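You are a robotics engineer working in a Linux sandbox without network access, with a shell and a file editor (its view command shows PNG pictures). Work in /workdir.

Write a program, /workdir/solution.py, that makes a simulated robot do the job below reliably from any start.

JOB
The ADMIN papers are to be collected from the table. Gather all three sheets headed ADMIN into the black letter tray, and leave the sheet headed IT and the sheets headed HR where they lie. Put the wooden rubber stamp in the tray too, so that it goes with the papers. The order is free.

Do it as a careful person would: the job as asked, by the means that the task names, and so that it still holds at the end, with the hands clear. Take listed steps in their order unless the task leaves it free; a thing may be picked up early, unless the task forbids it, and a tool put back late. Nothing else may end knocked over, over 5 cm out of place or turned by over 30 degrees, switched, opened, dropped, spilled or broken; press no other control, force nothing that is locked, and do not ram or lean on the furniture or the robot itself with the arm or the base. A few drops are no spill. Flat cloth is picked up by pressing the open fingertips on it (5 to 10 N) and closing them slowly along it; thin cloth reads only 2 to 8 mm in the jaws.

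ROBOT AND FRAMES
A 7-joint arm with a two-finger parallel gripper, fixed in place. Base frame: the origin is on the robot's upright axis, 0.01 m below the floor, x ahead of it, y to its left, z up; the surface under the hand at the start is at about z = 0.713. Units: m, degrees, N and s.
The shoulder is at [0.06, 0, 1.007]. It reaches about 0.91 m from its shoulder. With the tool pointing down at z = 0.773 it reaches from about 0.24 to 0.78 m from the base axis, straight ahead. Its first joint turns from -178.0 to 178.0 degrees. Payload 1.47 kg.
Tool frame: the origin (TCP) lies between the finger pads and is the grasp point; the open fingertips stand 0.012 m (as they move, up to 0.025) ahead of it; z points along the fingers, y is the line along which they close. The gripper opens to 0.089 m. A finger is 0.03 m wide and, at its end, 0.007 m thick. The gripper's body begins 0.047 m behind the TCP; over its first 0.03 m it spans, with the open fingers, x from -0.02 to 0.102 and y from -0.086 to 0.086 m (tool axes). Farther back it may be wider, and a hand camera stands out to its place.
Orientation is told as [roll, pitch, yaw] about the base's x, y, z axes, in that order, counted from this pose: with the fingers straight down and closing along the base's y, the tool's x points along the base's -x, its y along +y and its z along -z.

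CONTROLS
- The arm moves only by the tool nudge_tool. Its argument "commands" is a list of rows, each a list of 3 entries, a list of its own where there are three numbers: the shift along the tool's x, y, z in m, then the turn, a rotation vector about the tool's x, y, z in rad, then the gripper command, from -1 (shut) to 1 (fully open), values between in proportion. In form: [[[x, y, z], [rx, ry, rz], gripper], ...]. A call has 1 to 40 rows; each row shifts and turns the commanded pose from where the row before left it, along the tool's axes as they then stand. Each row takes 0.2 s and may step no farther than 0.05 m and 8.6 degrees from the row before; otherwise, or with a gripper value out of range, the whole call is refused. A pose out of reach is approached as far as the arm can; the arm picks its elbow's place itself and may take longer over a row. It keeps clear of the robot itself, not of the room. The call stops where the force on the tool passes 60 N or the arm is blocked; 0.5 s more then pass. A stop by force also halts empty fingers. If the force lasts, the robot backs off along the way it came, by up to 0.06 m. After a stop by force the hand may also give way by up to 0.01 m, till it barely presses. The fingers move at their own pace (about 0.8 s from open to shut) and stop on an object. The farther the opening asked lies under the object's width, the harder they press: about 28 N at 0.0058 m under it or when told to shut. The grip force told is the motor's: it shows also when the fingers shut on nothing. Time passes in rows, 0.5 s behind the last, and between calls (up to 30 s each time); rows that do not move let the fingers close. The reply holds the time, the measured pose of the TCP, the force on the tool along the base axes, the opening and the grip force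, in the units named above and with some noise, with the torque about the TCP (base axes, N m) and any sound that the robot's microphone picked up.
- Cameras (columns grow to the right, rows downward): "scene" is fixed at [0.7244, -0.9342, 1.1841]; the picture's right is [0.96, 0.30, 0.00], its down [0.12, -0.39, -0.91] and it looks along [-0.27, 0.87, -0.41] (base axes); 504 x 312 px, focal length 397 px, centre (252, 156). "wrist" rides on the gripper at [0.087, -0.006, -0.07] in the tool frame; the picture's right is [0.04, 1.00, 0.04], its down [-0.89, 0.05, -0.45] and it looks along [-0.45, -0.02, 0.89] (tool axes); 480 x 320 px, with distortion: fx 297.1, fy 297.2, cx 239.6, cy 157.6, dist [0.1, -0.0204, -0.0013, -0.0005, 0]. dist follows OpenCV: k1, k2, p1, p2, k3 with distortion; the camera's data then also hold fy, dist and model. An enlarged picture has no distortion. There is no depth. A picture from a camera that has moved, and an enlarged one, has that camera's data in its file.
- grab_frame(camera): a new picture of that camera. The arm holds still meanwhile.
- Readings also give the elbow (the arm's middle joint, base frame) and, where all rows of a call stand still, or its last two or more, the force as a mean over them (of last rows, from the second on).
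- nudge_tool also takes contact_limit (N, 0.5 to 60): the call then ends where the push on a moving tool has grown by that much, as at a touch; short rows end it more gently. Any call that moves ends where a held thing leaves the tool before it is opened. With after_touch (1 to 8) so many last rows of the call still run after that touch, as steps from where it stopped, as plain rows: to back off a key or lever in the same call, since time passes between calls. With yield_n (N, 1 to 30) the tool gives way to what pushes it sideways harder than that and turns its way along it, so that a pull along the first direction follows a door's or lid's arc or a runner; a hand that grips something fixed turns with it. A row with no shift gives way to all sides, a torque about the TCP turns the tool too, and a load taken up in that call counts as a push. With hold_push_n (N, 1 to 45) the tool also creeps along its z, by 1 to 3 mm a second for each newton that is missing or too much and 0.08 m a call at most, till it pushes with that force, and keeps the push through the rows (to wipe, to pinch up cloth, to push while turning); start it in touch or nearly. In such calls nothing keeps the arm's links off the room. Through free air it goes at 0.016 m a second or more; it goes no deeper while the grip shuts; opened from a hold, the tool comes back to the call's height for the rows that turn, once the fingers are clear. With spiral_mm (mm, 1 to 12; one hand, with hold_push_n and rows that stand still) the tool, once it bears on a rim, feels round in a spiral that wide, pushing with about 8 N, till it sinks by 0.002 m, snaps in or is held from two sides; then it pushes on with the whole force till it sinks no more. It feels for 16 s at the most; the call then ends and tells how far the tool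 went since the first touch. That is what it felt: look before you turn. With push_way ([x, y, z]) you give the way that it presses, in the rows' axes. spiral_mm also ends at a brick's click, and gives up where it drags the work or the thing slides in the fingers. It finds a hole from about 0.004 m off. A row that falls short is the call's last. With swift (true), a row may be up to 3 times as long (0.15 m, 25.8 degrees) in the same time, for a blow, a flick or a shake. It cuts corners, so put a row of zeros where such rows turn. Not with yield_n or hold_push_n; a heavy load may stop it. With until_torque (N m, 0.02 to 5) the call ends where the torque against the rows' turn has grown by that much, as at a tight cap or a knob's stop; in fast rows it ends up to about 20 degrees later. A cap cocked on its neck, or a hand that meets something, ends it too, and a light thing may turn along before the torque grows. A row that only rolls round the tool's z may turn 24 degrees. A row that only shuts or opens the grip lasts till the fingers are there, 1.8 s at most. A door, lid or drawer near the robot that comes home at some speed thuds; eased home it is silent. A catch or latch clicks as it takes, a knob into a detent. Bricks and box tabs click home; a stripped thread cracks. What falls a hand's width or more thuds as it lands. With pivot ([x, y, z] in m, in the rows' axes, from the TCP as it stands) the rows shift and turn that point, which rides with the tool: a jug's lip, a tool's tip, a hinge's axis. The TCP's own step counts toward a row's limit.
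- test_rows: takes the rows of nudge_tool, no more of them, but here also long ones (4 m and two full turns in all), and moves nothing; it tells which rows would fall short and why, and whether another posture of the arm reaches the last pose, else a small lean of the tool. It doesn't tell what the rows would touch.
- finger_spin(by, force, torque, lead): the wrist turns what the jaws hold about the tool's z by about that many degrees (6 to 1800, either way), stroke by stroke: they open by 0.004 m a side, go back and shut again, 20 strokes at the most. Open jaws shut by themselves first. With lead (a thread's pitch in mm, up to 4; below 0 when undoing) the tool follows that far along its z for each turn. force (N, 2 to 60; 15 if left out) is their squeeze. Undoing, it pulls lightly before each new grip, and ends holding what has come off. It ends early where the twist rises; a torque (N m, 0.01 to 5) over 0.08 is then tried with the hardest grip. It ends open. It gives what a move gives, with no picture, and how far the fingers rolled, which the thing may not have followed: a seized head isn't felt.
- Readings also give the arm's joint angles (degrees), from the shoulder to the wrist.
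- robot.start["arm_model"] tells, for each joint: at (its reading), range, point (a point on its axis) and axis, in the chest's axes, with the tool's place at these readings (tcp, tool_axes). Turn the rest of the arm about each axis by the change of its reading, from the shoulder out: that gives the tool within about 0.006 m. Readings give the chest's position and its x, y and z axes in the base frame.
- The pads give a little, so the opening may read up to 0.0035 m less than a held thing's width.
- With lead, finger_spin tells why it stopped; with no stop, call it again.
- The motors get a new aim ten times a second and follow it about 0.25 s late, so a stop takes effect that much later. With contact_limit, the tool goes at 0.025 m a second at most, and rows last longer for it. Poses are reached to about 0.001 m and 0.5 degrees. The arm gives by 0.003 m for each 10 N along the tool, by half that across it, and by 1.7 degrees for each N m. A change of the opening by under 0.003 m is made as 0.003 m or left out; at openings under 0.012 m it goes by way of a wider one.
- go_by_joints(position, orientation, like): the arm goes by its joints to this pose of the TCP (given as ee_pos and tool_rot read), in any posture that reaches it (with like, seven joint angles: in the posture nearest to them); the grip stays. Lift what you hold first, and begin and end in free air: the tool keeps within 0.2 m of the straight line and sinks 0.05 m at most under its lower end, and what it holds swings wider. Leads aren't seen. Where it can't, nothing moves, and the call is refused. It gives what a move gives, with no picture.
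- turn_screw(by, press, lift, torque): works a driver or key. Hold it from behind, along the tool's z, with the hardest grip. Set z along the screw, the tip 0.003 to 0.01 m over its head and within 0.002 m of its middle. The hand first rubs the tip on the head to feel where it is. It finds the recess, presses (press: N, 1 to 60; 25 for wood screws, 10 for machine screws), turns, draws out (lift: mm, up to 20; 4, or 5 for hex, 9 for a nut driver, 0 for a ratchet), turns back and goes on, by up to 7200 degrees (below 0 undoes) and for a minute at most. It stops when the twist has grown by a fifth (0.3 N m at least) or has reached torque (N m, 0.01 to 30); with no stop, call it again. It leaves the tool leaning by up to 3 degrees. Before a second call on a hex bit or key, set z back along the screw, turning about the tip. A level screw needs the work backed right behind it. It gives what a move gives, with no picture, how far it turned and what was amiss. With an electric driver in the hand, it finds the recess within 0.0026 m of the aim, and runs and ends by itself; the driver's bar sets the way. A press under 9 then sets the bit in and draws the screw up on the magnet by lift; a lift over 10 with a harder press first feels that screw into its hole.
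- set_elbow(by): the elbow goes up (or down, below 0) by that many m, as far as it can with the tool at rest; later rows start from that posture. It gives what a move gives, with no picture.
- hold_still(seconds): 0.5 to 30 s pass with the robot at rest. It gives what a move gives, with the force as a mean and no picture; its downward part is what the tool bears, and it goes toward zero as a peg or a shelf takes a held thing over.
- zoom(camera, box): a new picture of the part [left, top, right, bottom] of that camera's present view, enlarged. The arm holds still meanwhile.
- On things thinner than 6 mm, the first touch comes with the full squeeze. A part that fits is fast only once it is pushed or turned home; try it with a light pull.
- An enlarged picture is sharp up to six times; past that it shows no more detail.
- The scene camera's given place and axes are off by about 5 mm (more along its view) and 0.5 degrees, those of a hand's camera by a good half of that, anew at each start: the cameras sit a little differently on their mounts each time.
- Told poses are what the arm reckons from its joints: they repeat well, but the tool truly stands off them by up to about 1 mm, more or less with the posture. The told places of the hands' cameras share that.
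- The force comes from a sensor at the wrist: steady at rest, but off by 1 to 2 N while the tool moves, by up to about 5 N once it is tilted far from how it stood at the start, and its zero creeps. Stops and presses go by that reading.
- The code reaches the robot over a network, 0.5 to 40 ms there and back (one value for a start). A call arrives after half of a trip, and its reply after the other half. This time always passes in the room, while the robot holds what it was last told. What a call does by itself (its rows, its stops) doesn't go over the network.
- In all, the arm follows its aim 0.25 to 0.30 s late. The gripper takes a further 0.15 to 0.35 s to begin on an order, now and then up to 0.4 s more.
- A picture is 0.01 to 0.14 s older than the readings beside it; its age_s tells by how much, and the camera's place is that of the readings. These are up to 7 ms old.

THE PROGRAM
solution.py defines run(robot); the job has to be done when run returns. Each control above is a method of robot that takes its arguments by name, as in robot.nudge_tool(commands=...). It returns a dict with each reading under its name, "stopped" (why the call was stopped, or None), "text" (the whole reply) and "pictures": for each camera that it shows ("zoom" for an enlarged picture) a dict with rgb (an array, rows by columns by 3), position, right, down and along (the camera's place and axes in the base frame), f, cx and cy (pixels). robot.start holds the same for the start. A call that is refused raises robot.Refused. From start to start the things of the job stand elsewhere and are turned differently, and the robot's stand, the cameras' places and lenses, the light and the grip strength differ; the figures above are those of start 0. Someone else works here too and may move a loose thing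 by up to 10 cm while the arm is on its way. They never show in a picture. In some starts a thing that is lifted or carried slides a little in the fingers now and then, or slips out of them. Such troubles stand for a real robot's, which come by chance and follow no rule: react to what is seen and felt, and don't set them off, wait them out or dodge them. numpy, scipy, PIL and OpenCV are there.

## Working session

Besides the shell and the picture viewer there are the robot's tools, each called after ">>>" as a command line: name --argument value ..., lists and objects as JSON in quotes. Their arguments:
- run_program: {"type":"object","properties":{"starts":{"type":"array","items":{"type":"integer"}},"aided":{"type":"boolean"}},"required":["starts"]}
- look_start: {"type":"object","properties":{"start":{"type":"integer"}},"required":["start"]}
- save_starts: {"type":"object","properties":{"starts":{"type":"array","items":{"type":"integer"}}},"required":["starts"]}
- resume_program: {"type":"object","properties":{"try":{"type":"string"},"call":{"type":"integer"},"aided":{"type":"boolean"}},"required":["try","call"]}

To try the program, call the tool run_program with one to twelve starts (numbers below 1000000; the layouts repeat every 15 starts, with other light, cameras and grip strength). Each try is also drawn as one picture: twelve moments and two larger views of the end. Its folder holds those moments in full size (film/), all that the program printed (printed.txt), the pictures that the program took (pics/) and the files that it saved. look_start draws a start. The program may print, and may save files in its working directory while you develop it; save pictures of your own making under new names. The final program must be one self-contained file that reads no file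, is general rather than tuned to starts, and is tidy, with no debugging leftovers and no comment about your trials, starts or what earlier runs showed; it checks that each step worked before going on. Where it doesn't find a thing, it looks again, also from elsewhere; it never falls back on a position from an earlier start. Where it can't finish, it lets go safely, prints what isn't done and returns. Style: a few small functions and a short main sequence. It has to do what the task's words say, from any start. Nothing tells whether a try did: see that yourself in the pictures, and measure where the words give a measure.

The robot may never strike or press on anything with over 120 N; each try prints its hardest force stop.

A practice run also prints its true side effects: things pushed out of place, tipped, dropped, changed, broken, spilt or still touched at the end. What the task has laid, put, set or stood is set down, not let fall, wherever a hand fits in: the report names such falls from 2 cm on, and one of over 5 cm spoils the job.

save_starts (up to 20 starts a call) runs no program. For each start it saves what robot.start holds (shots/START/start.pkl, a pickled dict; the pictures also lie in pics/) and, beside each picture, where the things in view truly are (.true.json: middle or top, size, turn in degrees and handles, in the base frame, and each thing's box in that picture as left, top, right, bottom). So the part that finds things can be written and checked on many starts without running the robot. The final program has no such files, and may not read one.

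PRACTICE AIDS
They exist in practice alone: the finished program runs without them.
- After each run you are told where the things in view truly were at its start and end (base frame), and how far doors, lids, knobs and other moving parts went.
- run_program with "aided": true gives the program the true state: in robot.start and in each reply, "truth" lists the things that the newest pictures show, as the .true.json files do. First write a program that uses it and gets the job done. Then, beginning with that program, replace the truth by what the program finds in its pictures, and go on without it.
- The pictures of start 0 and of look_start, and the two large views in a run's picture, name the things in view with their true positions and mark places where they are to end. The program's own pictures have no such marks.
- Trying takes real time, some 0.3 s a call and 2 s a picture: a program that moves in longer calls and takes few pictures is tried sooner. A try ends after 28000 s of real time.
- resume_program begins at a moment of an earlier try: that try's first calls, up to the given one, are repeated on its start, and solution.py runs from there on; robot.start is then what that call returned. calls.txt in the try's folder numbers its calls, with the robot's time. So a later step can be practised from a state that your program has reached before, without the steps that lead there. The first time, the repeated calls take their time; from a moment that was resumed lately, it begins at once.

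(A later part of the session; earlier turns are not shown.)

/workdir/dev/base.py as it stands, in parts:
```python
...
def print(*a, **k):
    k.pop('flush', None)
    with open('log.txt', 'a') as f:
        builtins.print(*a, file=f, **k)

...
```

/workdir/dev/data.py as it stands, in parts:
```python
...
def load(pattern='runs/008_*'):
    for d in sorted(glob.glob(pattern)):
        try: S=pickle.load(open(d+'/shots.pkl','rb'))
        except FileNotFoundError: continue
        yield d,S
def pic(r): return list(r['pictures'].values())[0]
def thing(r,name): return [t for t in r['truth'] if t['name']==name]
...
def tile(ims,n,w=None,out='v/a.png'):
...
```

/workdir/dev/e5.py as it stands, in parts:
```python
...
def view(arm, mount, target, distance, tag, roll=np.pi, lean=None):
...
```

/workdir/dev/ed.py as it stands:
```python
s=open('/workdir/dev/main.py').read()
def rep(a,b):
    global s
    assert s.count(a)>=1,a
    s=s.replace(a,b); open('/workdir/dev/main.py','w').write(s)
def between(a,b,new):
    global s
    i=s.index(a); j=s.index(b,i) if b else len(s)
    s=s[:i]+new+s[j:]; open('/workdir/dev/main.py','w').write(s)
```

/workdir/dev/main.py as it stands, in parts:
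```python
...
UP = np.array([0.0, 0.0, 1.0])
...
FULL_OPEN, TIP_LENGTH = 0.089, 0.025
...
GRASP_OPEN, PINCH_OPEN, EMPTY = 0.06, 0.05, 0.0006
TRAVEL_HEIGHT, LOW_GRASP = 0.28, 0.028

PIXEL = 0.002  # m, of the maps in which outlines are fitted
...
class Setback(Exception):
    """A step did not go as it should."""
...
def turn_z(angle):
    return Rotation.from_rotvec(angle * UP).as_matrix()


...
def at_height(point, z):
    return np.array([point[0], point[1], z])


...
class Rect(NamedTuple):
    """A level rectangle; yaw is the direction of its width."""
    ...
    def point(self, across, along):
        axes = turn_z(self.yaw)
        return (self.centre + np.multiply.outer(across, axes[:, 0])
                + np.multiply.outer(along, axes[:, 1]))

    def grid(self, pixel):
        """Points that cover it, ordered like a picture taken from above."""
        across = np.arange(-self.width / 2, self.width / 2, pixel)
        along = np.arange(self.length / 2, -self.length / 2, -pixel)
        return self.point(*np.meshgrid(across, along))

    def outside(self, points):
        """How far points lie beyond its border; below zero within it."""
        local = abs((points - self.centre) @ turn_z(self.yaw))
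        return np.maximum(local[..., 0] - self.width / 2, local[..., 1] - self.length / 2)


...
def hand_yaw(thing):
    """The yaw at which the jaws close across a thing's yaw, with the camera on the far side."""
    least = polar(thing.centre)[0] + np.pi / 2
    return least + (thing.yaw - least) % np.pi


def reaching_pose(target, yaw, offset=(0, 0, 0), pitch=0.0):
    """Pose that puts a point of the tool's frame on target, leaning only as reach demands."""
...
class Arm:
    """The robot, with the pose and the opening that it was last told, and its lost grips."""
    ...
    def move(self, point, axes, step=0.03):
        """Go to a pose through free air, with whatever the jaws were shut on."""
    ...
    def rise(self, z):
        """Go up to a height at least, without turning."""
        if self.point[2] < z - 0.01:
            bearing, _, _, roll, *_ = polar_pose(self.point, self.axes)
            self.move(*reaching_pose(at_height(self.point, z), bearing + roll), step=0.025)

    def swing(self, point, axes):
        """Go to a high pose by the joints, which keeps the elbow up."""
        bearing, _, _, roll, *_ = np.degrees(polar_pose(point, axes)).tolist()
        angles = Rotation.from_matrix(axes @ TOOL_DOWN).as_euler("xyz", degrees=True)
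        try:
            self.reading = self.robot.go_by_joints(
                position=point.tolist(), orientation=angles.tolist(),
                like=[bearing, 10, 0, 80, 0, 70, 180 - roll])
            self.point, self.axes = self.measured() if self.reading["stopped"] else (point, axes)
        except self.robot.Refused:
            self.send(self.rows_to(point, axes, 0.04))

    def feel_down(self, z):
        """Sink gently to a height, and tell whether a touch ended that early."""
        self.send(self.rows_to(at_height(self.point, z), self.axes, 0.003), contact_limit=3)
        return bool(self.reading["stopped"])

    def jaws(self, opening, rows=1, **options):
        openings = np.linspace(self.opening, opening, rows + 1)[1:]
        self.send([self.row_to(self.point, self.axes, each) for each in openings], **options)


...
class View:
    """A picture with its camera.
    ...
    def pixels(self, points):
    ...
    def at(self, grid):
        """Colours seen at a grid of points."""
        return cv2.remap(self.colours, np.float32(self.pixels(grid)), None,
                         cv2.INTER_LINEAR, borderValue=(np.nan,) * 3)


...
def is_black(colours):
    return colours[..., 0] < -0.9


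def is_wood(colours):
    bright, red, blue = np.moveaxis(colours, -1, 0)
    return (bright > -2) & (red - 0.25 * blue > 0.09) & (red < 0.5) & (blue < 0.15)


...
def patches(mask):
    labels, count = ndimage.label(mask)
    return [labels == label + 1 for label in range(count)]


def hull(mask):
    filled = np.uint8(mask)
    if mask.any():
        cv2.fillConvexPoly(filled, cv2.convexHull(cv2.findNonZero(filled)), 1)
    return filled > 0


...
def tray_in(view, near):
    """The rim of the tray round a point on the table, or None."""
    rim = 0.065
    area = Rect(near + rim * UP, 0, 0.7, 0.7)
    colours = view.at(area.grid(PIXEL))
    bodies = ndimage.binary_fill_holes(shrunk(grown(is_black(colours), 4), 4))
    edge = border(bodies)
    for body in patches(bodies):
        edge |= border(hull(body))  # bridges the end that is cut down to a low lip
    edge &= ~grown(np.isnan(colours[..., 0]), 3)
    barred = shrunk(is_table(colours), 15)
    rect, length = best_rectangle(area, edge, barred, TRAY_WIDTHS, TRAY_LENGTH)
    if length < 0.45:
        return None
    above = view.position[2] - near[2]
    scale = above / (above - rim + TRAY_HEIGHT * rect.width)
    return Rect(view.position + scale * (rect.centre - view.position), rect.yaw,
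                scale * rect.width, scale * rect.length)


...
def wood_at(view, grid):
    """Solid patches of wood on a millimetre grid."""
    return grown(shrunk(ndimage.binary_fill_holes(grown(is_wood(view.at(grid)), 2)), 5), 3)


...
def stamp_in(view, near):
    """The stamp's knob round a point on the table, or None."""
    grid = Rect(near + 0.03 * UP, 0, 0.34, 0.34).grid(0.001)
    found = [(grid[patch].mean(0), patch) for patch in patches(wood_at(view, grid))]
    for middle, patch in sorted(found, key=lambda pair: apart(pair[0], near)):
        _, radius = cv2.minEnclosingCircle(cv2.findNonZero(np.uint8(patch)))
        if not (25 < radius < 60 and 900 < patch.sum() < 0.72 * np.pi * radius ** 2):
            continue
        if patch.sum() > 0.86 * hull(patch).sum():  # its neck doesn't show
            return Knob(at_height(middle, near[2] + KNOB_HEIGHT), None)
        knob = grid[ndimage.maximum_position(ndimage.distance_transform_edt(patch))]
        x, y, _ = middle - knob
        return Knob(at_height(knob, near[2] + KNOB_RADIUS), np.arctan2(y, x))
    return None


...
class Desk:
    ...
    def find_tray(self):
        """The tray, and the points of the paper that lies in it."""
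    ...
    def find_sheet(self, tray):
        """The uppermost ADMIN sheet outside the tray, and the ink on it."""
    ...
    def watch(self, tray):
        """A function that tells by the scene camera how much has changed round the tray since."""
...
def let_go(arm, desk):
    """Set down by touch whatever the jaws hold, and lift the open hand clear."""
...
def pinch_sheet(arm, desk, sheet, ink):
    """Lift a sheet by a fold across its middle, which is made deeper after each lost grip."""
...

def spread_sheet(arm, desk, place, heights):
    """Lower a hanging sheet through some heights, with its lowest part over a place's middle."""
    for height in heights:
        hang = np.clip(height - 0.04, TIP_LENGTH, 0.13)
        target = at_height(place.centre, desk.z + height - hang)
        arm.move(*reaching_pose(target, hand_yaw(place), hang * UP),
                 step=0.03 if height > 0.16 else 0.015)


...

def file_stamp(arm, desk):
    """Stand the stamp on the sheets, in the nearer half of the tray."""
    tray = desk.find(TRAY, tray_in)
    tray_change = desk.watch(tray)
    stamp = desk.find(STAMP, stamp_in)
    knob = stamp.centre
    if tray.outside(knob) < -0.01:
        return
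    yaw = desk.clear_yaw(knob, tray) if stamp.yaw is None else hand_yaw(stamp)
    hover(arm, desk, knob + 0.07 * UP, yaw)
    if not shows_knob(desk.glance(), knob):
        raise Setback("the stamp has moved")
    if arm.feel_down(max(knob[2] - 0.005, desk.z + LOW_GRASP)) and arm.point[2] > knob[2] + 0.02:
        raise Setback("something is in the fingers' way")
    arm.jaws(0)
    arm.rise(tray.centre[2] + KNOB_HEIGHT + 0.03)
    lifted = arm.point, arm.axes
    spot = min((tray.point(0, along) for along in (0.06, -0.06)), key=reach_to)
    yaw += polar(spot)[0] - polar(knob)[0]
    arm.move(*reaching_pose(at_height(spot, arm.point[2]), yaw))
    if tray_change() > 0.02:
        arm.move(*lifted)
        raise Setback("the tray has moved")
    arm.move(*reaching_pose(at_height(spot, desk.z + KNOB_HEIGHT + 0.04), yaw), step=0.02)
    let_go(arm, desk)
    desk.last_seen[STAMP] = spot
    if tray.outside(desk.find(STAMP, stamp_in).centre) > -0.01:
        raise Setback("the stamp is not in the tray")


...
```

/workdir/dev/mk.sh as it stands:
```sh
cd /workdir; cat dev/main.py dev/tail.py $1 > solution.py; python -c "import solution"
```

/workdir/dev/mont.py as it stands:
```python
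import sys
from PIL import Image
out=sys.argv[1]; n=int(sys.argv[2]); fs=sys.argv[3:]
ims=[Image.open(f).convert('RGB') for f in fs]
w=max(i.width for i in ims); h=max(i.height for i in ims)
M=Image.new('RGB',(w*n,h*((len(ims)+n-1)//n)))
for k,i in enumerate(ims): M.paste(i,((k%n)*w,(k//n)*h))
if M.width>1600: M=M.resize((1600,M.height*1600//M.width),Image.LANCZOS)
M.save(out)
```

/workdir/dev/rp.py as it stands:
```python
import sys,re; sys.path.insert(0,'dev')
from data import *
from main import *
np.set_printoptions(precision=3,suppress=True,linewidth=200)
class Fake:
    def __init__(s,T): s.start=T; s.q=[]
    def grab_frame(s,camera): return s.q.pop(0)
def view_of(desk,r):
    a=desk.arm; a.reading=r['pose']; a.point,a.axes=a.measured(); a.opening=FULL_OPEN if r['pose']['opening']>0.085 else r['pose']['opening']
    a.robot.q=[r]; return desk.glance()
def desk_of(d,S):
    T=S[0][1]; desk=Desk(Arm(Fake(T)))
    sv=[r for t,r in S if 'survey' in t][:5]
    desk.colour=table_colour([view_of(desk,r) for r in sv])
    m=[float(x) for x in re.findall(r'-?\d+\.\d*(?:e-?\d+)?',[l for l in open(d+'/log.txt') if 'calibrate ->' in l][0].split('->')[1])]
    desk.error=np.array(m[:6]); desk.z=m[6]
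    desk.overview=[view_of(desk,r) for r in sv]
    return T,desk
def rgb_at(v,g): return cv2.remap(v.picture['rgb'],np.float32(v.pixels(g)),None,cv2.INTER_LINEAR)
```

```bash
cd /workdir && cat > /tmp/a.py <<'EOF'
import sys; sys.path.insert(0,'dev')
from rp import *
d,S=next(load('runs/014_start1013'))
T,desk=desk_of(d,S)
ims=[pic(S[i][1])['rgb'] for i in (45,50,53)]
v=view_of(desk,S[53][1]); g=Rect(np.array([0.69,-0.24,desk.z+0.03]),0,0.34,0.34).grid(0.001)
ims+=[rgb_at(v,g),is_wood(v.at(g)),wood_at(v,g)]
tile(ims,3,out='v/b.png')
EOF
python /tmp/a.py
```

```text
(no output)
```

View /workdir/v/b.png

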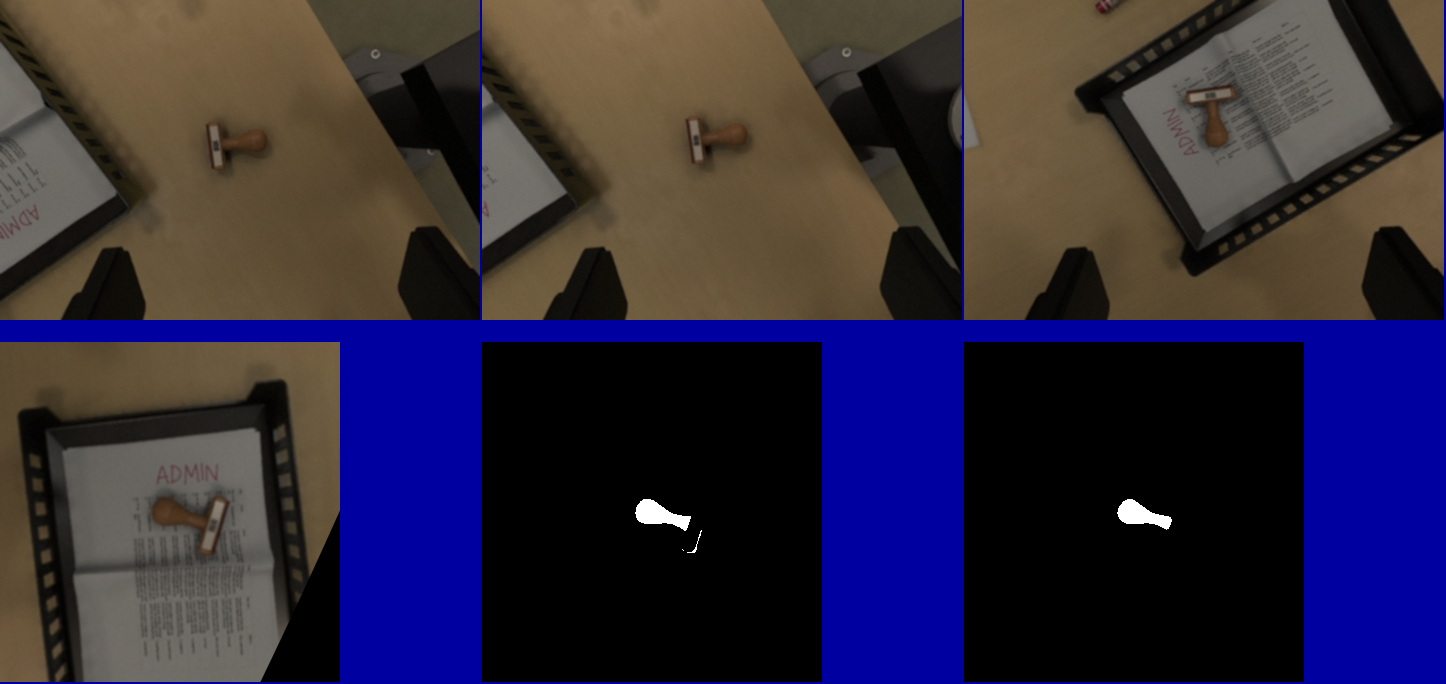

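```bash
cd /workdir && for s in 1002 1003 1009 1012; do echo $s; grep -n "change/colours" runs/014_start$s/log.txt | cut -c1-60 | head -3; done; head -5 runs/014_start1009/calls.txt | cut -c1-150; for d in runs/014_*; do echo $d $(grep -E "pinch_sheet/(jaws n=12|rise)" $d/log.txt | grep -o "o=[0-9.]*"); done; grep -h "#6[0-9] " runs/014_start1009/log.txt | cut -c1-170
```

```text
1002
46:[  128] #34 file_sheet/change/colours grab_frame {'camera
85:[  240] #62 file_sheet/change/colours grab_frame {'camera
120:[  361] #88 file_sheet/change/colours grab_frame {'camer
1003
46:[  106] #34 file_sheet/change/colours grab_frame {'camera
85:[  211] #62 file_sheet/change/colours grab_frame {'camera
120:[  317] #88 file_sheet/change/colours grab_frame {'camer
1009
46:[   99] #34 file_sheet/change/colours grab_frame {'camera
85:[  208] #62 file_sheet/change/colours grab_frame {'camera
120:[  304] #88 file_sheet/change/colours grab_frame {'camer
1012
56:[  125] #39 file_sheet/change/colours grab_frame {'camera
112:[  297] #81 file_sheet/change/colours grab_frame {'camer
147:[  400] #107 file_sheet/change/colours grab_frame {'came
1 1.5 s nudge_tool
2 4.8 s go_by_joints
3 4.8 s grab_frame
4 7.0 s go_by_joints
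5 7.0 s grab_frame
runs/014_start1002 o=0.0029 o=0.0017 o=0.0061 o=0.0017 o=0.0041 o=0.0017
runs/014_start1003 o=0.0017 o=0.0017 o=0.0021 o=0.0021 o=0.0017 o=0.0017
runs/014_start1004 o=0.0016 o=0.0016 o=0.0016 o=0.0016 o=0.0016 o=0.0016
runs/014_start1005 o=0.0022 o=0.0014 o=0.0014 o=0.0014 o=0.0022 o=0.0014
runs/014_start1006 o=0.0017 o=0.0017 o=0.0021 o=0.0021 o=0.0017 o=0.0017
runs/014_start1007 o=0.0016 o=0.0016 o=0.0016 o=0.0016 o=0.0036 o=0.0016
runs/014_start1008 o=0.002 o=0.0017 o=0.0017 o=0.0017 o=0.002 o=0.0017
runs/014_start1009 o=0.0016 o=0.0016 o=0.0023 o=0.002 o=0.0016 o=0.0016
runs/014_start1010 o=0.0017 o=0.0017 o=0.0017 o=0.0017 o=0.0017 o=0.0017
runs/014_start1011 o=0.0015 o=0.0015 o=0.0015 o=0.0015 o=0.0015 o=0.0015
runs/014_start1012 o=0.0028 o=0.0017 o=0.0011 o=0.0008 o=0.0045 o=0.0017 o=0.0017 o=0.0017
runs/014_start1013 o=0.0035 o=0.0015 o=0.002 o=0.002 o=0.002 o=0.0015
[  197] #60 file_sheet/pinch_sheet/rise/move n=11 t=109.3 p=[0.4771, 0.0079, 1.0568] r=[0.2, 0.1, -153.9] F=[-0.1, 0.3, -0.4] o=0.002 J=[3, -12, -1, 115, 0, 77, -25]  
[  207] #61 file_sheet/spread_sheet/move n=16 t=113.0 p=[0.6968, -0.3096, 1.0542] r=[-10.8, 6.1, 94.3] F=[0.4, 0.3, 0.1] o=0.002 J=[-19, 46, -17, 40, 13, 82, 55]  
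[  208] #62 file_sheet/change/colours grab_frame {'camera': 'scene'} shot 27
[  210] #63 file_sheet/spread_sheet/move n=1 t=113.9 p=[0.6956, -0.31, 1.054] r=[-10.7, 6.1, 94.1] F=[0.01, 0.21, 0.05] o=0.002 J=[-19, 46, -17, 41, 13, 82, 55]  
[  214] #64 file_sheet/spread_sheet/move n=4 t=115.2 p=[0.7083, -0.3158, 0.9484] r=[-6.0, 3.3, 94.5] F=[-0.3, 0.6, 1.3] o=0.002 J=[-20, 55, -16, 40, 14, 79, 55]  
[  224] #65 file_sheet/spread_sheet/move n=9 t=117.5 p=[0.7191, -0.3215, 0.813] r=[-3.7, 2.2, 94.6] F=[0.1, 0.2, 1.4] o=0.002 J=[-21, 67, -14, 40, 14, 70, 55]  
[  237] #66 file_sheet/jaws n=6 t=120.7 p=[0.7187, -0.3211, 0.8128] r=[-3.6, 2.1, 94.6] F=[0.28, 0.25, 0.86] o=0.0694 J=[-21, 67, -14, 41, 14, 70, 55]  
[  242] #67 file_sheet/let_go/rise/move n=11 t=123.4 p=[0.7189, -0.321, 1.0865] r=[-18.1, 10.4, 92.9] F=[0.1, 0.2, -0.3] o=0.0694 J=[-19, 44, -16, 41, 13, 75, 55]  
[  242] #68 file_sheet/let_go/jaws n=1 t=124.6 p=[0.7191, -0.3209, 1.0862] r=[-18.1, 10.4, 93.0] F=[-0.01, 0.16, 0.03] o=0.0889 J=[-19, 44, -16, 41, 13, 75, 55]  
[  243] #69 file_sheet/find_tray/find/look/swing n=0 t=126.4 p=[0.6532, -0.3012, 1.2465] r=[0.2, 27.8, 154.0] F=[-0.3, 0.2, 0.0] o=0.0889 J=[-26, 30, -3, 40, 2, 83, -2]  
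```

```bash
cd /workdir && cat > dev/x1.py <<'EOF'

def _state(r, tt):
    y=np.radians(tt['yaw']); R=np.array([[np.cos(y),-np.sin(y)],[np.sin(y),np.cos(y)]]); o=[]
    for h in r['truth']:
        if h['name']!='document': continue
        oc=np.array(h['own_corners'])-tt['top']; p=oc[:,:2]@R
        if (abs(p.mean(0))<0.15).all():
            o.append(' '.join('(%+4.0f %+4.0f %3.0f)'%(a*1000,b*1000,c*1000) for (a,b),c in zip(p,oc[:,2]))+' top %.0f %.2f'%((h['top_z']-tt['top'][2])*1000,h['lies_open']))
    return ' | '.join(o)
def _run(robot):
    arm=Arm(robot); arm.opening=0
    r=robot.grab_frame(camera='scene'); tt=[t for t in r['truth'] if t['name']=='tray'][0]
    v=View(r['pictures']['scene']); u,w=np.int32(v.pixels(np.array(tt['top'])+0.07*UP)).tolist()
    z=tt['top'][2]-0.003; place=Rect(np.array(tt['top']),np.radians(tt['yaw']),0,0)
    print(_state(r,tt))
    for height in [0.2,0.17,0.155,0.14,0.125,0.11,0.09,0.07,0.05,0.036]:
        hang = np.clip(height - 0.04, TIP_LENGTH, 0.13)
        arm.move(*reaching_pose(at_height(place.centre, z + height - hang), hand_yaw(place), hang * UP), step=0.03 if height > 0.16 else 0.015)
        r=robot.zoom(camera='scene',box=[u-120,w-75,u+120,w+75]); print(height,_state(r,tt))
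    arm.jaws(0.07,6)
    r=robot.zoom(camera='scene',box=[u-120,w-75,u+120,w+75]); print('open',_state(r,tt))
    arm.rise(z+0.2)
    r=robot.zoom(camera='scene',box=[u-120,w-75,u+120,w+75]); print('up',_state(r,tt))
EOF
sh dev/mk.sh dev/x1.py
```

```text
(no output)
```

>>> resume_program --try "014_start1009" --call 63 --aided true

```text
start 1009: the program ran to its end; ended at 130 s after 25 calls; force stops 0; side effects: none; picture: runs/015_start1009/film.png
truly, at the start (base frame, m): document middle [0.479, 0.008, 0.779], its own corners [[0.45, -0.181, 0.778], [0.647, -0.082, 0.779], [0.507, 0.196, 0.781], [0.31, 0.098, 0.779]], 100% lying open; tray top [0.721, -0.322, 0.782], turned -85.0 degrees; document middle [0.572, 0.037, 0.779], its own corners [[0.544, -0.152, 0.78], [0.741, -0.052, 0.779], [0.6, 0.226, 0.779], [0.403, 0.126, 0.779]], 100% lying open; document middle [0.663, 0.067, 0.779], its own corners [[0.623, -0.12, 0.778], [0.825, -0.033, 0.784], [0.704, 0.253, 0.781], [0.501, 0.167, 0.779]], 100% lying open; rubber stamp middle [0.471, -0.414, 0.819], turned 141.0 degrees; lid middle [0.325, -0.403, 1.005], turned -2.0 degrees; water bottle middle [0.325, -0.403, 0.893], turned -2.0 degrees; pen pot middle [0.345, -0.578, 0.832], turned 61.0 degrees
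truly, at the end (base frame, m): document middle [0.702, -0.322, 0.796], its own corners [[0.537, -0.241, 0.803], [0.576, -0.453, 0.816], [0.863, -0.407, 0.791], [0.828, -0.19, 0.784]], 98% lying open; tray top [0.721, -0.322, 0.782], turned -85.0 degrees; document middle [0.655, -0.325, 0.791], its own corners [[0.481, -0.252, 0.804], [0.559, -0.448, 0.845], [0.821, -0.406, 0.784], [0.784, -0.189, 0.783]], 99% lying open; document middle [0.663, 0.066, 0.779], its own corners [[0.621, -0.12, 0.778], [0.824, -0.035, 0.784], [0.704, 0.252, 0.781], [0.501, 0.168, 0.779]], 100% lying open; rubber stamp middle [0.471, -0.414, 0.819], turned 141.0 degrees; letter tray middle [0.721, -0.322, 0.812], turned -85.0 degrees; marker cap middle [0.964, -0.298, 0.785], turned 12.0 degrees; marker middle [0.954, -0.249, 0.786], turned 13.0 degrees; black clip jaw middle [0.966, -0.379, 0.792], turned to -0.0 degrees (shut 0.0, open 30.0); marker cap middle [0.996, -0.301, 0.785], turned 8.0 degrees; marker middle [0.989, -0.251, 0.786], turned 9.0 degrees; marker cap middle [1.022, -0.287, 0.786], turned 1.0 degrees; silver clip jaw middle [0.969, -0.505, 0.792], turned to -0.0 degrees (shut 0.0, open 30.0); clear key middle [0.834, -0.616, 0.795], slid to -0.0 (shut 0.0, open 0.002); marker middle [1.021, -0.237, 0.786], turned 1.0 degrees; one key middle [0.859, -0.626, 0.795], slid to -0.0 (shut 0.0, open 0.002)
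truly, parts that move: punch lever turns from 0 (shut) to 30 (open) degrees: -0 at the start, -0 to -0 on the way, -0 at the end; ink pad lid turns from 0 (shut) to 180 (open) degrees: -0 at the start, -0 to -0 on the way, -0 at the end; black clip jaw turns from 0 (shut) to 30 (open) degrees: -0 at the start, -0 to -0 on the way, -0 at the end; silver clip jaw turns from 0 (shut) to 30 (open) degrees: -0 at the start, -0 to -0 on the way, -0 at the end; equals key slides from 0 (shut) to 2 (open) mm: -0 at the start, -0 to -0 on the way, -0 at the end; one key slides from 0 (shut) to 2 (open) mm: -0 at the start, -0 to -0 on the way, -0 at the end; zero key slides from 0 (shut) to 2 (open) mm: -0 at the start, -0 to -0 on the way, -0 at the end; clear key slides from 0 (shut) to 2 (open) mm: -0 at the start, -0 to -0 on the way, -0 at the end
(-107  -23 100) (+108  -56 125) (+110  +40 136) (-107  +39 113) top 276 0.26 | (-111 -159   3) (+110 -158   1) (+111 +138   1) (-109 +139   1) top 28 1.00
0.2 (-107  -23  27) (+109  -54  46) (+111  +41  53) (-107  +43  38) top 197 0.25 | (-111 -159   3) (+110 -158   1) (+111 +138   1) (-109 +139   1) top 28 1.00
0.17 (-112  -36  14) (+105  -60  17) (+111  +41  22) (-107  +47  11) top 166 0.28 | (-102 -172   4) (+117 -153   1) (+100 +141   1) (-120 +130   1) top 33 1.00
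0.155 (-111  -62  10) (+108  -57   3) (+110  +54  11) (-106  +63   2) top 150 0.38 | (-106 -168   3) (+113 -154   1) ( +98 +142   2) (-122 +130   1) top 27 1.00
0.14 (-112  -66   7) (+108  -72   2) (+114  +68  10) (-104  +81   1) top 135 0.48 | (-107 -165   3) (+113 -153   1) ( +99 +144   1) (-121 +133   1) top 27 1.00
0.125 (-116  -69   5) (+102  -91   2) (+116  +78   8) (-103  +96   1) top 120 0.57 | (-107 -166   4) (+113 -152   1) ( +99 +144   1) (-121 +134   1) top 31 1.00
0.11 (-121  -72   4) ( +97 -108   2) (+117  +88   9) (-102 +108   2) top 104 0.64 | (-105 -168   5) (+114 -152   1) (+100 +143   1) (-121 +136   1) top 34 1.00
0.09 (-128  -76  16) ( +82 -136  24) (+109 +115  21) (-107 +116   2) top 84 0.77 | (-107 -174  21) (+112 -159  29) ( +99 +138  12) (-121 +134   1) top 47 1.00
0.07 (-113 -123  13) (+107 -133  13) (+112 +121   9) (-108 +124   2) top 65 0.84 | ( -93 -207  15) (+124 -173  21) ( +93 +119   1) (-128 +103   1) top 39 1.00
0.05 (-109 -133  27) (+110 -136  20) (+113 +130   9) (-107 +133   2) top 46 0.90 | ( -91 -205  28) (+126 -172  17) ( +93 +120   1) (-127 +102   1) top 30 1.00
0.036 (-111 -132  28) (+104 -126  66) (+111 +136   9) (-107 +137   2) top 66 0.90 | ( -93 -204  29) (+124 -173  26) ( +93 +120   1) (-126 +103   1) top 33 1.00
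open (-100 -175  35) (+119 -154  50) ( +96 +137   8) (-122 +118   2) top 50 0.99 | ( -91 -232  31) (+112 -172  64) ( +92  +92   2) (-127  +74   1) top 64 0.99
up ( -97 -176  21) (+118 -156  34) ( +97 +134   9) (-122 +118   2) top 44 0.98 | ( -91 -233  22) (+111 -172  63) ( +92  +92   2) (-127  +74   1) top 63 0.99
```

```bash
cd /workdir && python dev/mont.py v/a.png 3 runs/015_start1009/pics/*zoom.png
```

```text
(no output)
```

View /workdir/v/a.png

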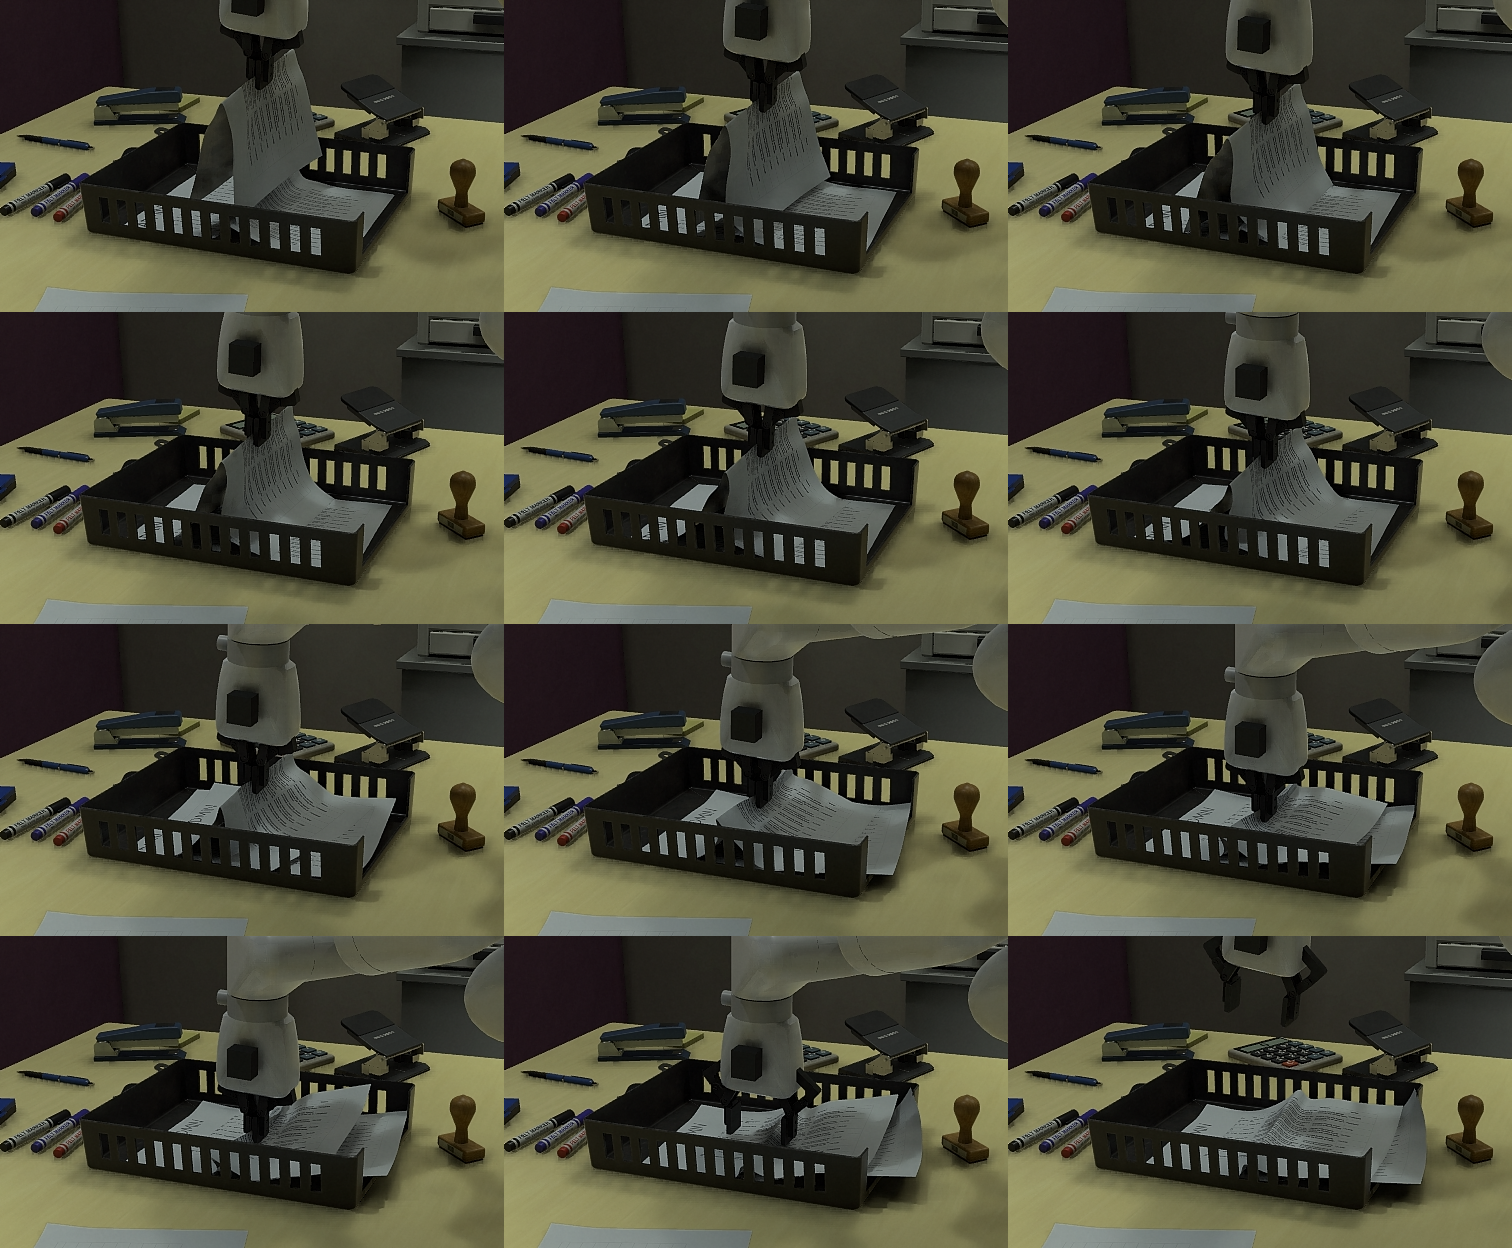

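```bash
cd /workdir && python - <<'EOF'
s=open('dev/x1.py').read()
open('dev/x0.py','w').write(s[:s.index('def _run')])
EOF
cat > dev/x2.py <<'EOF'
def _run(robot):
    arm=Arm(robot); arm.opening=0
    r=robot.grab_frame(camera='scene'); tt=[t for t in r['truth'] if t['name']=='tray'][0]
    v=View(r['pictures']['scene']); u,w=np.int32(v.pixels(np.array(tt['top'])+0.07*UP)).tolist()
    z=tt['top'][2]-0.003; place=Rect(np.array(tt['top']),np.radians(tt['yaw']),0,0)
    def show(t):
        r=robot.zoom(camera='scene',box=[u-120,w-75,u+120,w+75]); print(t,'%.3f'%(arm.point[2]-z),_state(r,tt))
    for height in [0.17,0.036]:
        hang = np.clip(height - 0.04, TIP_LENGTH, 0.13)
        arm.move(*reaching_pose(at_height(place.centre, z + height - hang), hand_yaw(place), hang * UP), step=0.03 if height > 0.16 else 0.015)
        show(height)
    arm.feel_down(z); show('touch')
    arm.jaws(0.05,8,hold_push_n=4); show('open')
    arm.rise(z+0.08); show('up')
    for a in (0,0.06,-0.06):
        arm.opening=0.015
        arm.move(*reaching_pose(at_height(place.point(a,0),z+0.07),hand_yaw(place)))
        arm.feel_down(z); arm.jaws(arm.opening,3,hold_push_n=8)
        arm.rise(z+0.07); show('pressed')
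    for a in (0.05,-0.05):
        arm.opening=0.05
        arm.move(*reaching_pose(at_height(place.point(a,0),z+0.07),hand_yaw(place._replace(yaw=place.yaw+np.pi/2))))
        arm.feel_down(z); arm.jaws(arm.opening,3,hold_push_n=8); show('on')
        arm.rise(z+0.07); show('pressed')
EOF
sh dev/mk.sh "dev/x0.py dev/x2.py"
```

```text
(no output)
```

>>> resume_program --try "014_start1009" --call 35 --aided true

```text
start 1009: the program ran to its end; ended at 107 s after 38 calls; force stops 0; side effects: none; picture: runs/016_start1009/film.png
truly, at the start (base frame, m): document middle [0.479, 0.008, 0.779], its own corners [[0.45, -0.181, 0.778], [0.647, -0.082, 0.779], [0.507, 0.196, 0.781], [0.31, 0.098, 0.779]], 100% lying open; tray top [0.721, -0.322, 0.782], turned -85.0 degrees; document middle [0.572, 0.037, 0.779], its own corners [[0.544, -0.152, 0.78], [0.741, -0.052, 0.779], [0.6, 0.226, 0.779], [0.403, 0.126, 0.779]], 100% lying open; document middle [0.663, 0.067, 0.779], its own corners [[0.623, -0.12, 0.778], [0.825, -0.033, 0.784], [0.704, 0.253, 0.781], [0.501, 0.167, 0.779]], 100% lying open; rubber stamp middle [0.471, -0.414, 0.819], turned 141.0 degrees; lid middle [0.325, -0.403, 1.005], turned -2.0 degrees; water bottle middle [0.325, -0.403, 0.893], turned -2.0 degrees; pen pot middle [0.345, -0.578, 0.832], turned 61.0 degrees
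truly, at the end (base frame, m): document middle [0.478, 0.008, 0.779], its own corners [[0.448, -0.18, 0.778], [0.645, -0.083, 0.784], [0.508, 0.196, 0.786], [0.31, 0.099, 0.779]], 100% lying open; tray top [0.721, -0.322, 0.782], turned -85.0 degrees; document middle [0.71, -0.318, 0.795], its own corners [[0.549, -0.222, 0.806], [0.564, -0.438, 0.801], [0.872, -0.412, 0.821], [0.852, -0.196, 0.793]], 100% lying open; document middle [0.663, 0.066, 0.779], its own corners [[0.621, -0.12, 0.778], [0.824, -0.035, 0.784], [0.704, 0.252, 0.781], [0.501, 0.168, 0.779]], 100% lying open; rubber stamp middle [0.471, -0.414, 0.819], turned 141.0 degrees; letter tray middle [0.721, -0.322, 0.812], turned -85.0 degrees; marker middle [0.954, -0.249, 0.786], turned 13.0 degrees; black clip jaw middle [0.966, -0.379, 0.792], turned to -0.0 degrees (shut 0.0, open 30.0); marker middle [0.989, -0.251, 0.786], turned 9.0 degrees; marker cap middle [0.996, -0.301, 0.785], turned 8.0 degrees; marker cap middle [1.022, -0.287, 0.786], turned 1.0 degrees; marker middle [1.021, -0.237, 0.786], turned 1.0 degrees; silver clip jaw middle [0.969, -0.505, 0.792], turned to -0.0 degrees (shut 0.0, open 30.0); clear key middle [0.834, -0.616, 0.795], slid to -0.0 (shut 0.0, open 0.002); one key middle [0.859, -0.626, 0.795], slid to -0.0 (shut 0.0, open 0.002); zero key middle [0.824, -0.643, 0.795], slid to -0.0 (shut 0.0, open 0.002)
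truly, parts that move: punch lever turns from 0 (shut) to 30 (open) degrees: -0 at the start, -0 to -0 on the way, -0 at the end; black clip jaw turns from 0 (shut) to 30 (open) degrees: -0 at the start, -0 to -0 on the way, -0 at the end; silver clip jaw turns from 0 (shut) to 30 (open) degrees: -0 at the start, -0 to -0 on the way, -0 at the end; plus key slides from 0 (shut) to 2 (open) mm: -0 at the start, -0 to -0 on the way, -0 at the end; equals key slides from 0 (shut) to 2 (open) mm: -0 at the start, -0 to -0 on the way, -0 at the end; ink pad lid turns from 0 (shut) to 180 (open) degrees: -0 at the start, -0 to -0 on the way, -0 at the end; clear key slides from 0 (shut) to 2 (open) mm: -0 at the start, -0 to -0 on the way, -0 at the end; zero key slides from 0 (shut) to 2 (open) mm: -0 at the start, -0 to -0 on the way, -0 at the end
0.17 0.169 (-107 -135  71) (+106  -96  38) (+104 +111  78) (-107  +80  30) top 168 0.67
0.036 0.036 (-111 -135   4) (+109 -134   3) (+112 +135   2) (-109 +136   1) top 35 0.92
touch 0.031 (-112 -135   7) (+108 -136   1) (+111 +137   6) (-108 +137   1) top 31 0.91
open 0.031 ( -97 -169  10) (+122 -145   2) ( +95 +152   8) (-125 +133   1) top 20 1.00
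up 0.076 ( -98 -172   6) (+121 -148   1) ( +93 +147   2) (-126 +127   1) top 27 1.00
pressed 0.063 ( -99 -169   7) (+120 -148   1) ( +92 +150   4) (-126 +127   1) top 26 1.00
pressed 0.064 (-107 -167   9) (+112 -158  22) ( +88 +150  46) (-127 +131  13) top 46 1.00
pressed 0.064 (-103 -169  21) (+114 -159  20) (+102 +150   4) (-109 +136  56) top 57 1.00
on 0.032 (-103 -166  29) (+114 -160   3) (+105 +150   5) ( -72 +117 124) top 124 0.91
pressed 0.064 (-110 -164  19) (+107 -155  54) (+104 +148   7) (-110 +137  53) top 54 0.99
on 0.028 (-110 -165  12) ( +84 -145  99) (+107 +144  27) (-112 +145   2) top 99 0.96
pressed 0.064 (-115 -163  24) (+102 -167  19) (+103 +143  39) (-114 +141  12) top 39 1.00
```

```bash
cd /workdir && python dev/mont.py v/a.png 4 $(ls runs/016_start1009/pics/*zoom.png | head -8)
```

```text
(no output)
```

View /workdir/v/a.png

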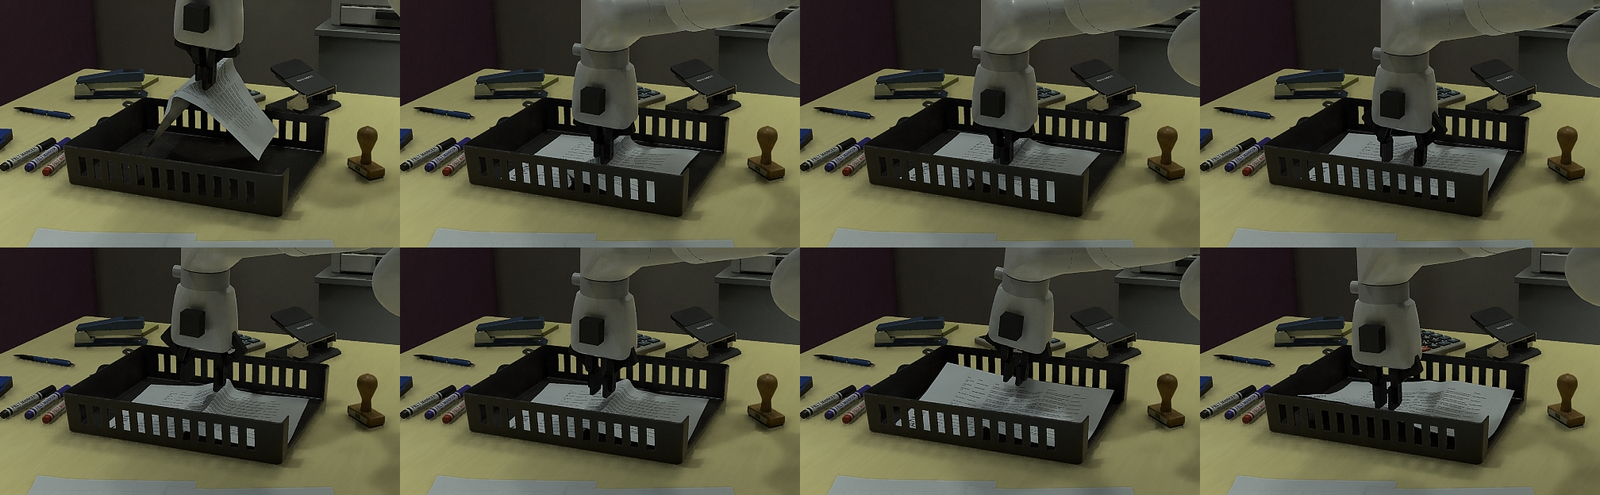

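```bash
cd /workdir && cp dev/main.py dev/main_014.py && cat > /tmp/e.py <<'EOF'
import sys; sys.path.insert(0,'dev')
from ed import *
rep('''    """The rim of the tray round a point on the table, or None."""''',
    '''    """The tray's rim round a point on the table, or None; it runs from the lip to the back."""''')
rep('''    above = view.position[2] - near[2]
''','''    ends = [is_black(view.at(rect.grid(PIXEL)))[row].mean() for row in (2, -2)]
    yaw = rect.yaw + np.pi * np.argmax(ends)
    above = view.position[2] - near[2]
''')
rep('''(rect.centre - view.position), rect.yaw,''','''(rect.centre - view.position), yaw,''')
rep('''        if not (25 < radius < 60 and 900 < patch.sum() < 0.72 * np.pi * radius ** 2):
            continue
        if patch.sum() > 0.86 * hull(patch).sum():  # its neck doesn't show
''','''        if not (22 < radius < 60 and 550 < patch.sum() < 0.72 * np.pi * radius ** 2):
            continue
        if patch.sum() > max(0.86 * hull(patch).sum(), 0.45 * np.pi * radius ** 2):  # a block
''')
rep('TRAVEL_HEIGHT, LOW_GRASP = 0.28, 0.028','TRAVEL_HEIGHT, LAY_HEIGHT, LOW_GRASP = 0.28, 0.055, 0.028')
between('def spread_sheet','def file_stamp','''def hang_over(arm, desk, spot, yaw, height):
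    """Bring the hand to a height, with the lowest part of its sheet over a spot."""
    hang = np.clip(height - 0.04, TIP_LENGTH, 0.13)
    arm.move(*reaching_pose(at_height(spot, desk.z + height - hang), yaw, hang * UP),
             step=0.03 if height > 0.16 else 0.015)


def spread_sheet(arm, desk, place, fold=0.0):
    """Lay the hanging sheet down, astride the fold of any paper that lies there already.

    It moves a little along the place as it spreads, which in the tray is away from the lip.
    """
    first, last = place.point(0, [fold - 0.008, max(fold - 0.008, 0.005)])
    for spot, height in (first, TRAVEL_HEIGHT), (first, 0.17), (first, 0.12), (last, LAY_HEIGHT):
        hang_over(arm, desk, spot, hand_yaw(place), height)
    arm.jaws(GRASP_OPEN + 0.01, 6)
    let_go(arm, desk)


def file_sheet(arm, desk):
    """Move the uppermost ADMIN sheet into the tray."""
    tray, paper = desk.find_tray()
    fold = 0.0
    if len(paper) * PIXEL ** 2 > 0.02:
        fold = 1.12 * (paper.mean(0) - tray.centre) @ turn_z(tray.yaw)[:, 1]
    tray_change = desk.watch(tray)
    sheet, ink = desk.find_sheet(tray)
    pinch_sheet(arm, desk, sheet, ink)
    hang_over(arm, desk, tray.centre, hand_yaw(tray), TRAVEL_HEIGHT)
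    if tray_change() > 0.008:
        spread_sheet(arm, desk, sheet)
        raise Setback("the tray has moved")
    spread_sheet(arm, desk, tray, fold)
    tray, paper = desk.find_tray()
    if len(paper) * PIXEL ** 2 < 0.5 * sheet.width * sheet.length:
        raise Setback("the sheet is not in the tray")
    if tray.outside(paper).max() > 0.0:
        print("Paper hangs out of the tray.")


''')
EOF
python /tmp/e.py && cat > dev/t8.py <<'EOF'
from rp import *
from multiprocessing import Pool
def one(d):
    d,S=next(load(d)); T,desk=desk_of(d,S); o=[]
    for t,r in S:
        if 'wrist' in r['pictures'] and 'find/look' in t and 'find_sheet' not in t and pic(r)['position'][2]-desk.z>0.5:
            v=view_of(desk,r); tt=(thing(r,'tray')+thing(T,'tray'))[0]
            tray=tray_in(v,at_height(tt['top'],desk.z))
            e=[is_black(v.at(tray.grid(PIXEL)))[row].mean() for row in (2,-2)]
            o.append('%+.0f(%.2f %.2f)'%((np.degrees(tray.yaw)-tt['yaw']+180)%360-180,*e))
    return d+' '+' '.join(o[:4])
cv2.setNumThreads(1)
for l in Pool(4).map(one,sorted(glob.glob(sys.argv[1]))): print(l)
EOF
cat > dev/t9.py <<'EOF'
from rp import *
for d,S in load(sys.argv[1]):
    T,desk=desk_of(d,S); o=[]
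    for t,r in S:
        if 'wrist' in r['pictures'] and 'file_stamp/find/look' in t and pic(r)['position'][2]-desk.z<0.5:
            v=view_of(desk,r); a=desk.arm; near=at_height(a.point+a.axes@(desk.lens+0.43*desk.gaze),desk.z)
            grid = Rect(near + 0.03 * UP, 0, 0.34, 0.34).grid(0.001); k=stamp_in(v,near)
            for patch in patches(wood_at(v,grid)):
                _, radius = cv2.minEnclosingCircle(cv2.findNonZero(np.uint8(patch)))
                if patch.sum()>300: o.append('r%d a%d c%.2f h%.2f'%(radius,patch.sum(),patch.sum()/np.pi/radius**2,patch.sum()/hull(patch).sum()))
            o.append('N |' if k is None else 'U |' if k.yaw is None else 'L |')
    print(d[5:].replace('_start',' '),*o[:14])
EOF
python dev/t8.py 'runs/01[23]_*'; python dev/t9.py 'runs/01[34]_*'
```

```text
runs/012_start105 +0(0.99 0.23) +0(1.00 0.23) +0(1.00 0.24) +0(1.00 0.23)
runs/012_start107 -0(0.89 0.23) -0(0.90 0.23) -0(0.89 0.23) -0(0.99 0.23)
runs/012_start109 -0(0.99 0.20) -0(0.99 0.23) -0(0.99 0.23) -0(0.99 0.23)
runs/012_start112 -0(1.00 0.11) +0(1.00 0.22) +0(1.00 0.22) +0(1.00 0.23)
runs/012_start125 -1(1.00 0.22) -1(1.00 0.21) -1(1.00 0.19) -1(1.00 0.22)
runs/012_start136 -0(0.99 0.24) -0(0.91 0.21) -0(0.92 0.23) -0(0.92 0.23)
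runs/012_start149 +0(0.99 0.25) +0(1.00 0.23) +0(1.00 0.25) +0(1.00 0.25)
runs/012_start155 -1(1.00 0.17) -1(0.99 0.14) -1(1.00 0.15) -1(0.22 0.15)
runs/013_start105 +0(0.99 0.22) +0(1.00 0.23) +0(1.00 0.23) +0(1.00 0.23)
runs/013_start109 -0(0.99 0.21) -0(0.99 0.23) -0(0.99 0.23) -0(0.99 0.23)
runs/013_start136 -0(0.99 0.24) -0(0.91 0.23) -0(0.92 0.22) +0(1.00 0.21)
runs/013_start155 -1(1.00 0.18) -1(1.00 0.13) -1(0.99 0.15) -1(1.00 0.14)
runs/013_start3003 -0(1.00 0.24) -0(0.99 0.24) -0(1.00 0.23) -0(1.00 0.23)
runs/013_start4011 -0(0.99 0.22) -0(0.99 0.22) -0(0.99 0.22) -0(1.00 0.22)
runs/013_start5018 -0(1.00 0.24) -0(1.00 0.22) -0(1.00 0.24) -0(1.00 0.24)
runs/013_start6009 +1(1.00 0.23) +1(1.00 0.23) +1(1.00 0.23) +1(1.00 0.23)
runs/013_start7015 +0(0.99 0.23) +0(1.00 0.24) +0(1.00 0.24) +0(1.00 0.23)
runs/013_start8021 -0(1.00 0.24) -0(1.00 0.24) -0(1.00 0.24) -0(1.00 0.23)
013 105 r28 a1456 c0.58 h0.94 U | r26 a1251 c0.56 h0.93 U |
013 109 r33 a1971 c0.55 h0.95 U | r31 a1782 c0.56 h0.94 U |
013 136 r32 a2079 c0.61 h0.96 U | r31 a1796 c0.57 h0.94 U |
013 155 r28 a1472 c0.57 h0.94 U | r27 a1255 c0.54 h0.93 U |
013 3003 r28 a1416 c0.57 h0.96 U | r27 a1241 c0.53 h0.92 U |
013 4011 r32 a1918 c0.59 h0.95 U | r30 a640 c0.22 h0.81 r27 a1161 c0.48 h0.92 L | r30 a1273 c0.45 h0.86 U | r29 a1013 c0.37 h0.85 L |
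013 5018 r30 a1645 c0.57 h0.95 U | r28 a1360 c0.55 h0.93 U |
013 6009 r32 a1902 c0.58 h0.96 U | r30 a1688 c0.56 h0.94 U |
013 7015 r34 a2213 c0.60 h0.93 U | r33 a2019 c0.59 h0.93 U |
013 8021 r29 a1601 c0.58 h0.95 U | r26 a1290 c0.57 h0.96 U |
014 1002 r29 a1679 c0.60 h0.95 U | r29 a1528 c0.57 h0.93 U |
014 1003 r34 a2173 c0.58 h0.95 U | r32 a1789 c0.55 h0.93 U |
014 1004 r30 a1645 c0.57 h0.95 U | r28 a1417 c0.57 h0.94 U |
014 1005 r28 a1504 c0.58 h0.95 U | r27 a1304 c0.55 h0.93 U |
014 1006 r32 a1901 c0.59 h0.94 U | r31 a1685 c0.55 h0.93 U |
014 1007 r32 a1912 c0.56 h0.94 U | r30 a1538 c0.52 h0.92 U |
014 1008 r29 a1571 c0.58 h0.96 U | r27 a1308 c0.55 h0.93 U |
014 1009 r33 a1952 c0.57 h0.95 U | r33 a2137 c0.62 h0.94 U |
014 1010 r29 a1607 c0.58 h0.95 U | r28 a1519 c0.61 h0.94 U |
014 1011 r32 a1942 c0.59 h0.94 U | r25 a1287 c0.63 h0.94 U |
014 1012 r32 a1822 c0.55 h0.95 U | r30 a1685 c0.57 h0.93 U |
014 1013 r29 a1560 c0.57 h0.96 U | r27 a1238 c0.51 h0.86 L | r39 a2164 c0.43 h0.70 L | r28 a1210 c0.46 h0.79 L | r29 a1209 c0.45 h0.79 L | r27 a879 c0.37 h0.82 L | r27 a889 c0.37 h0.82 L |
```

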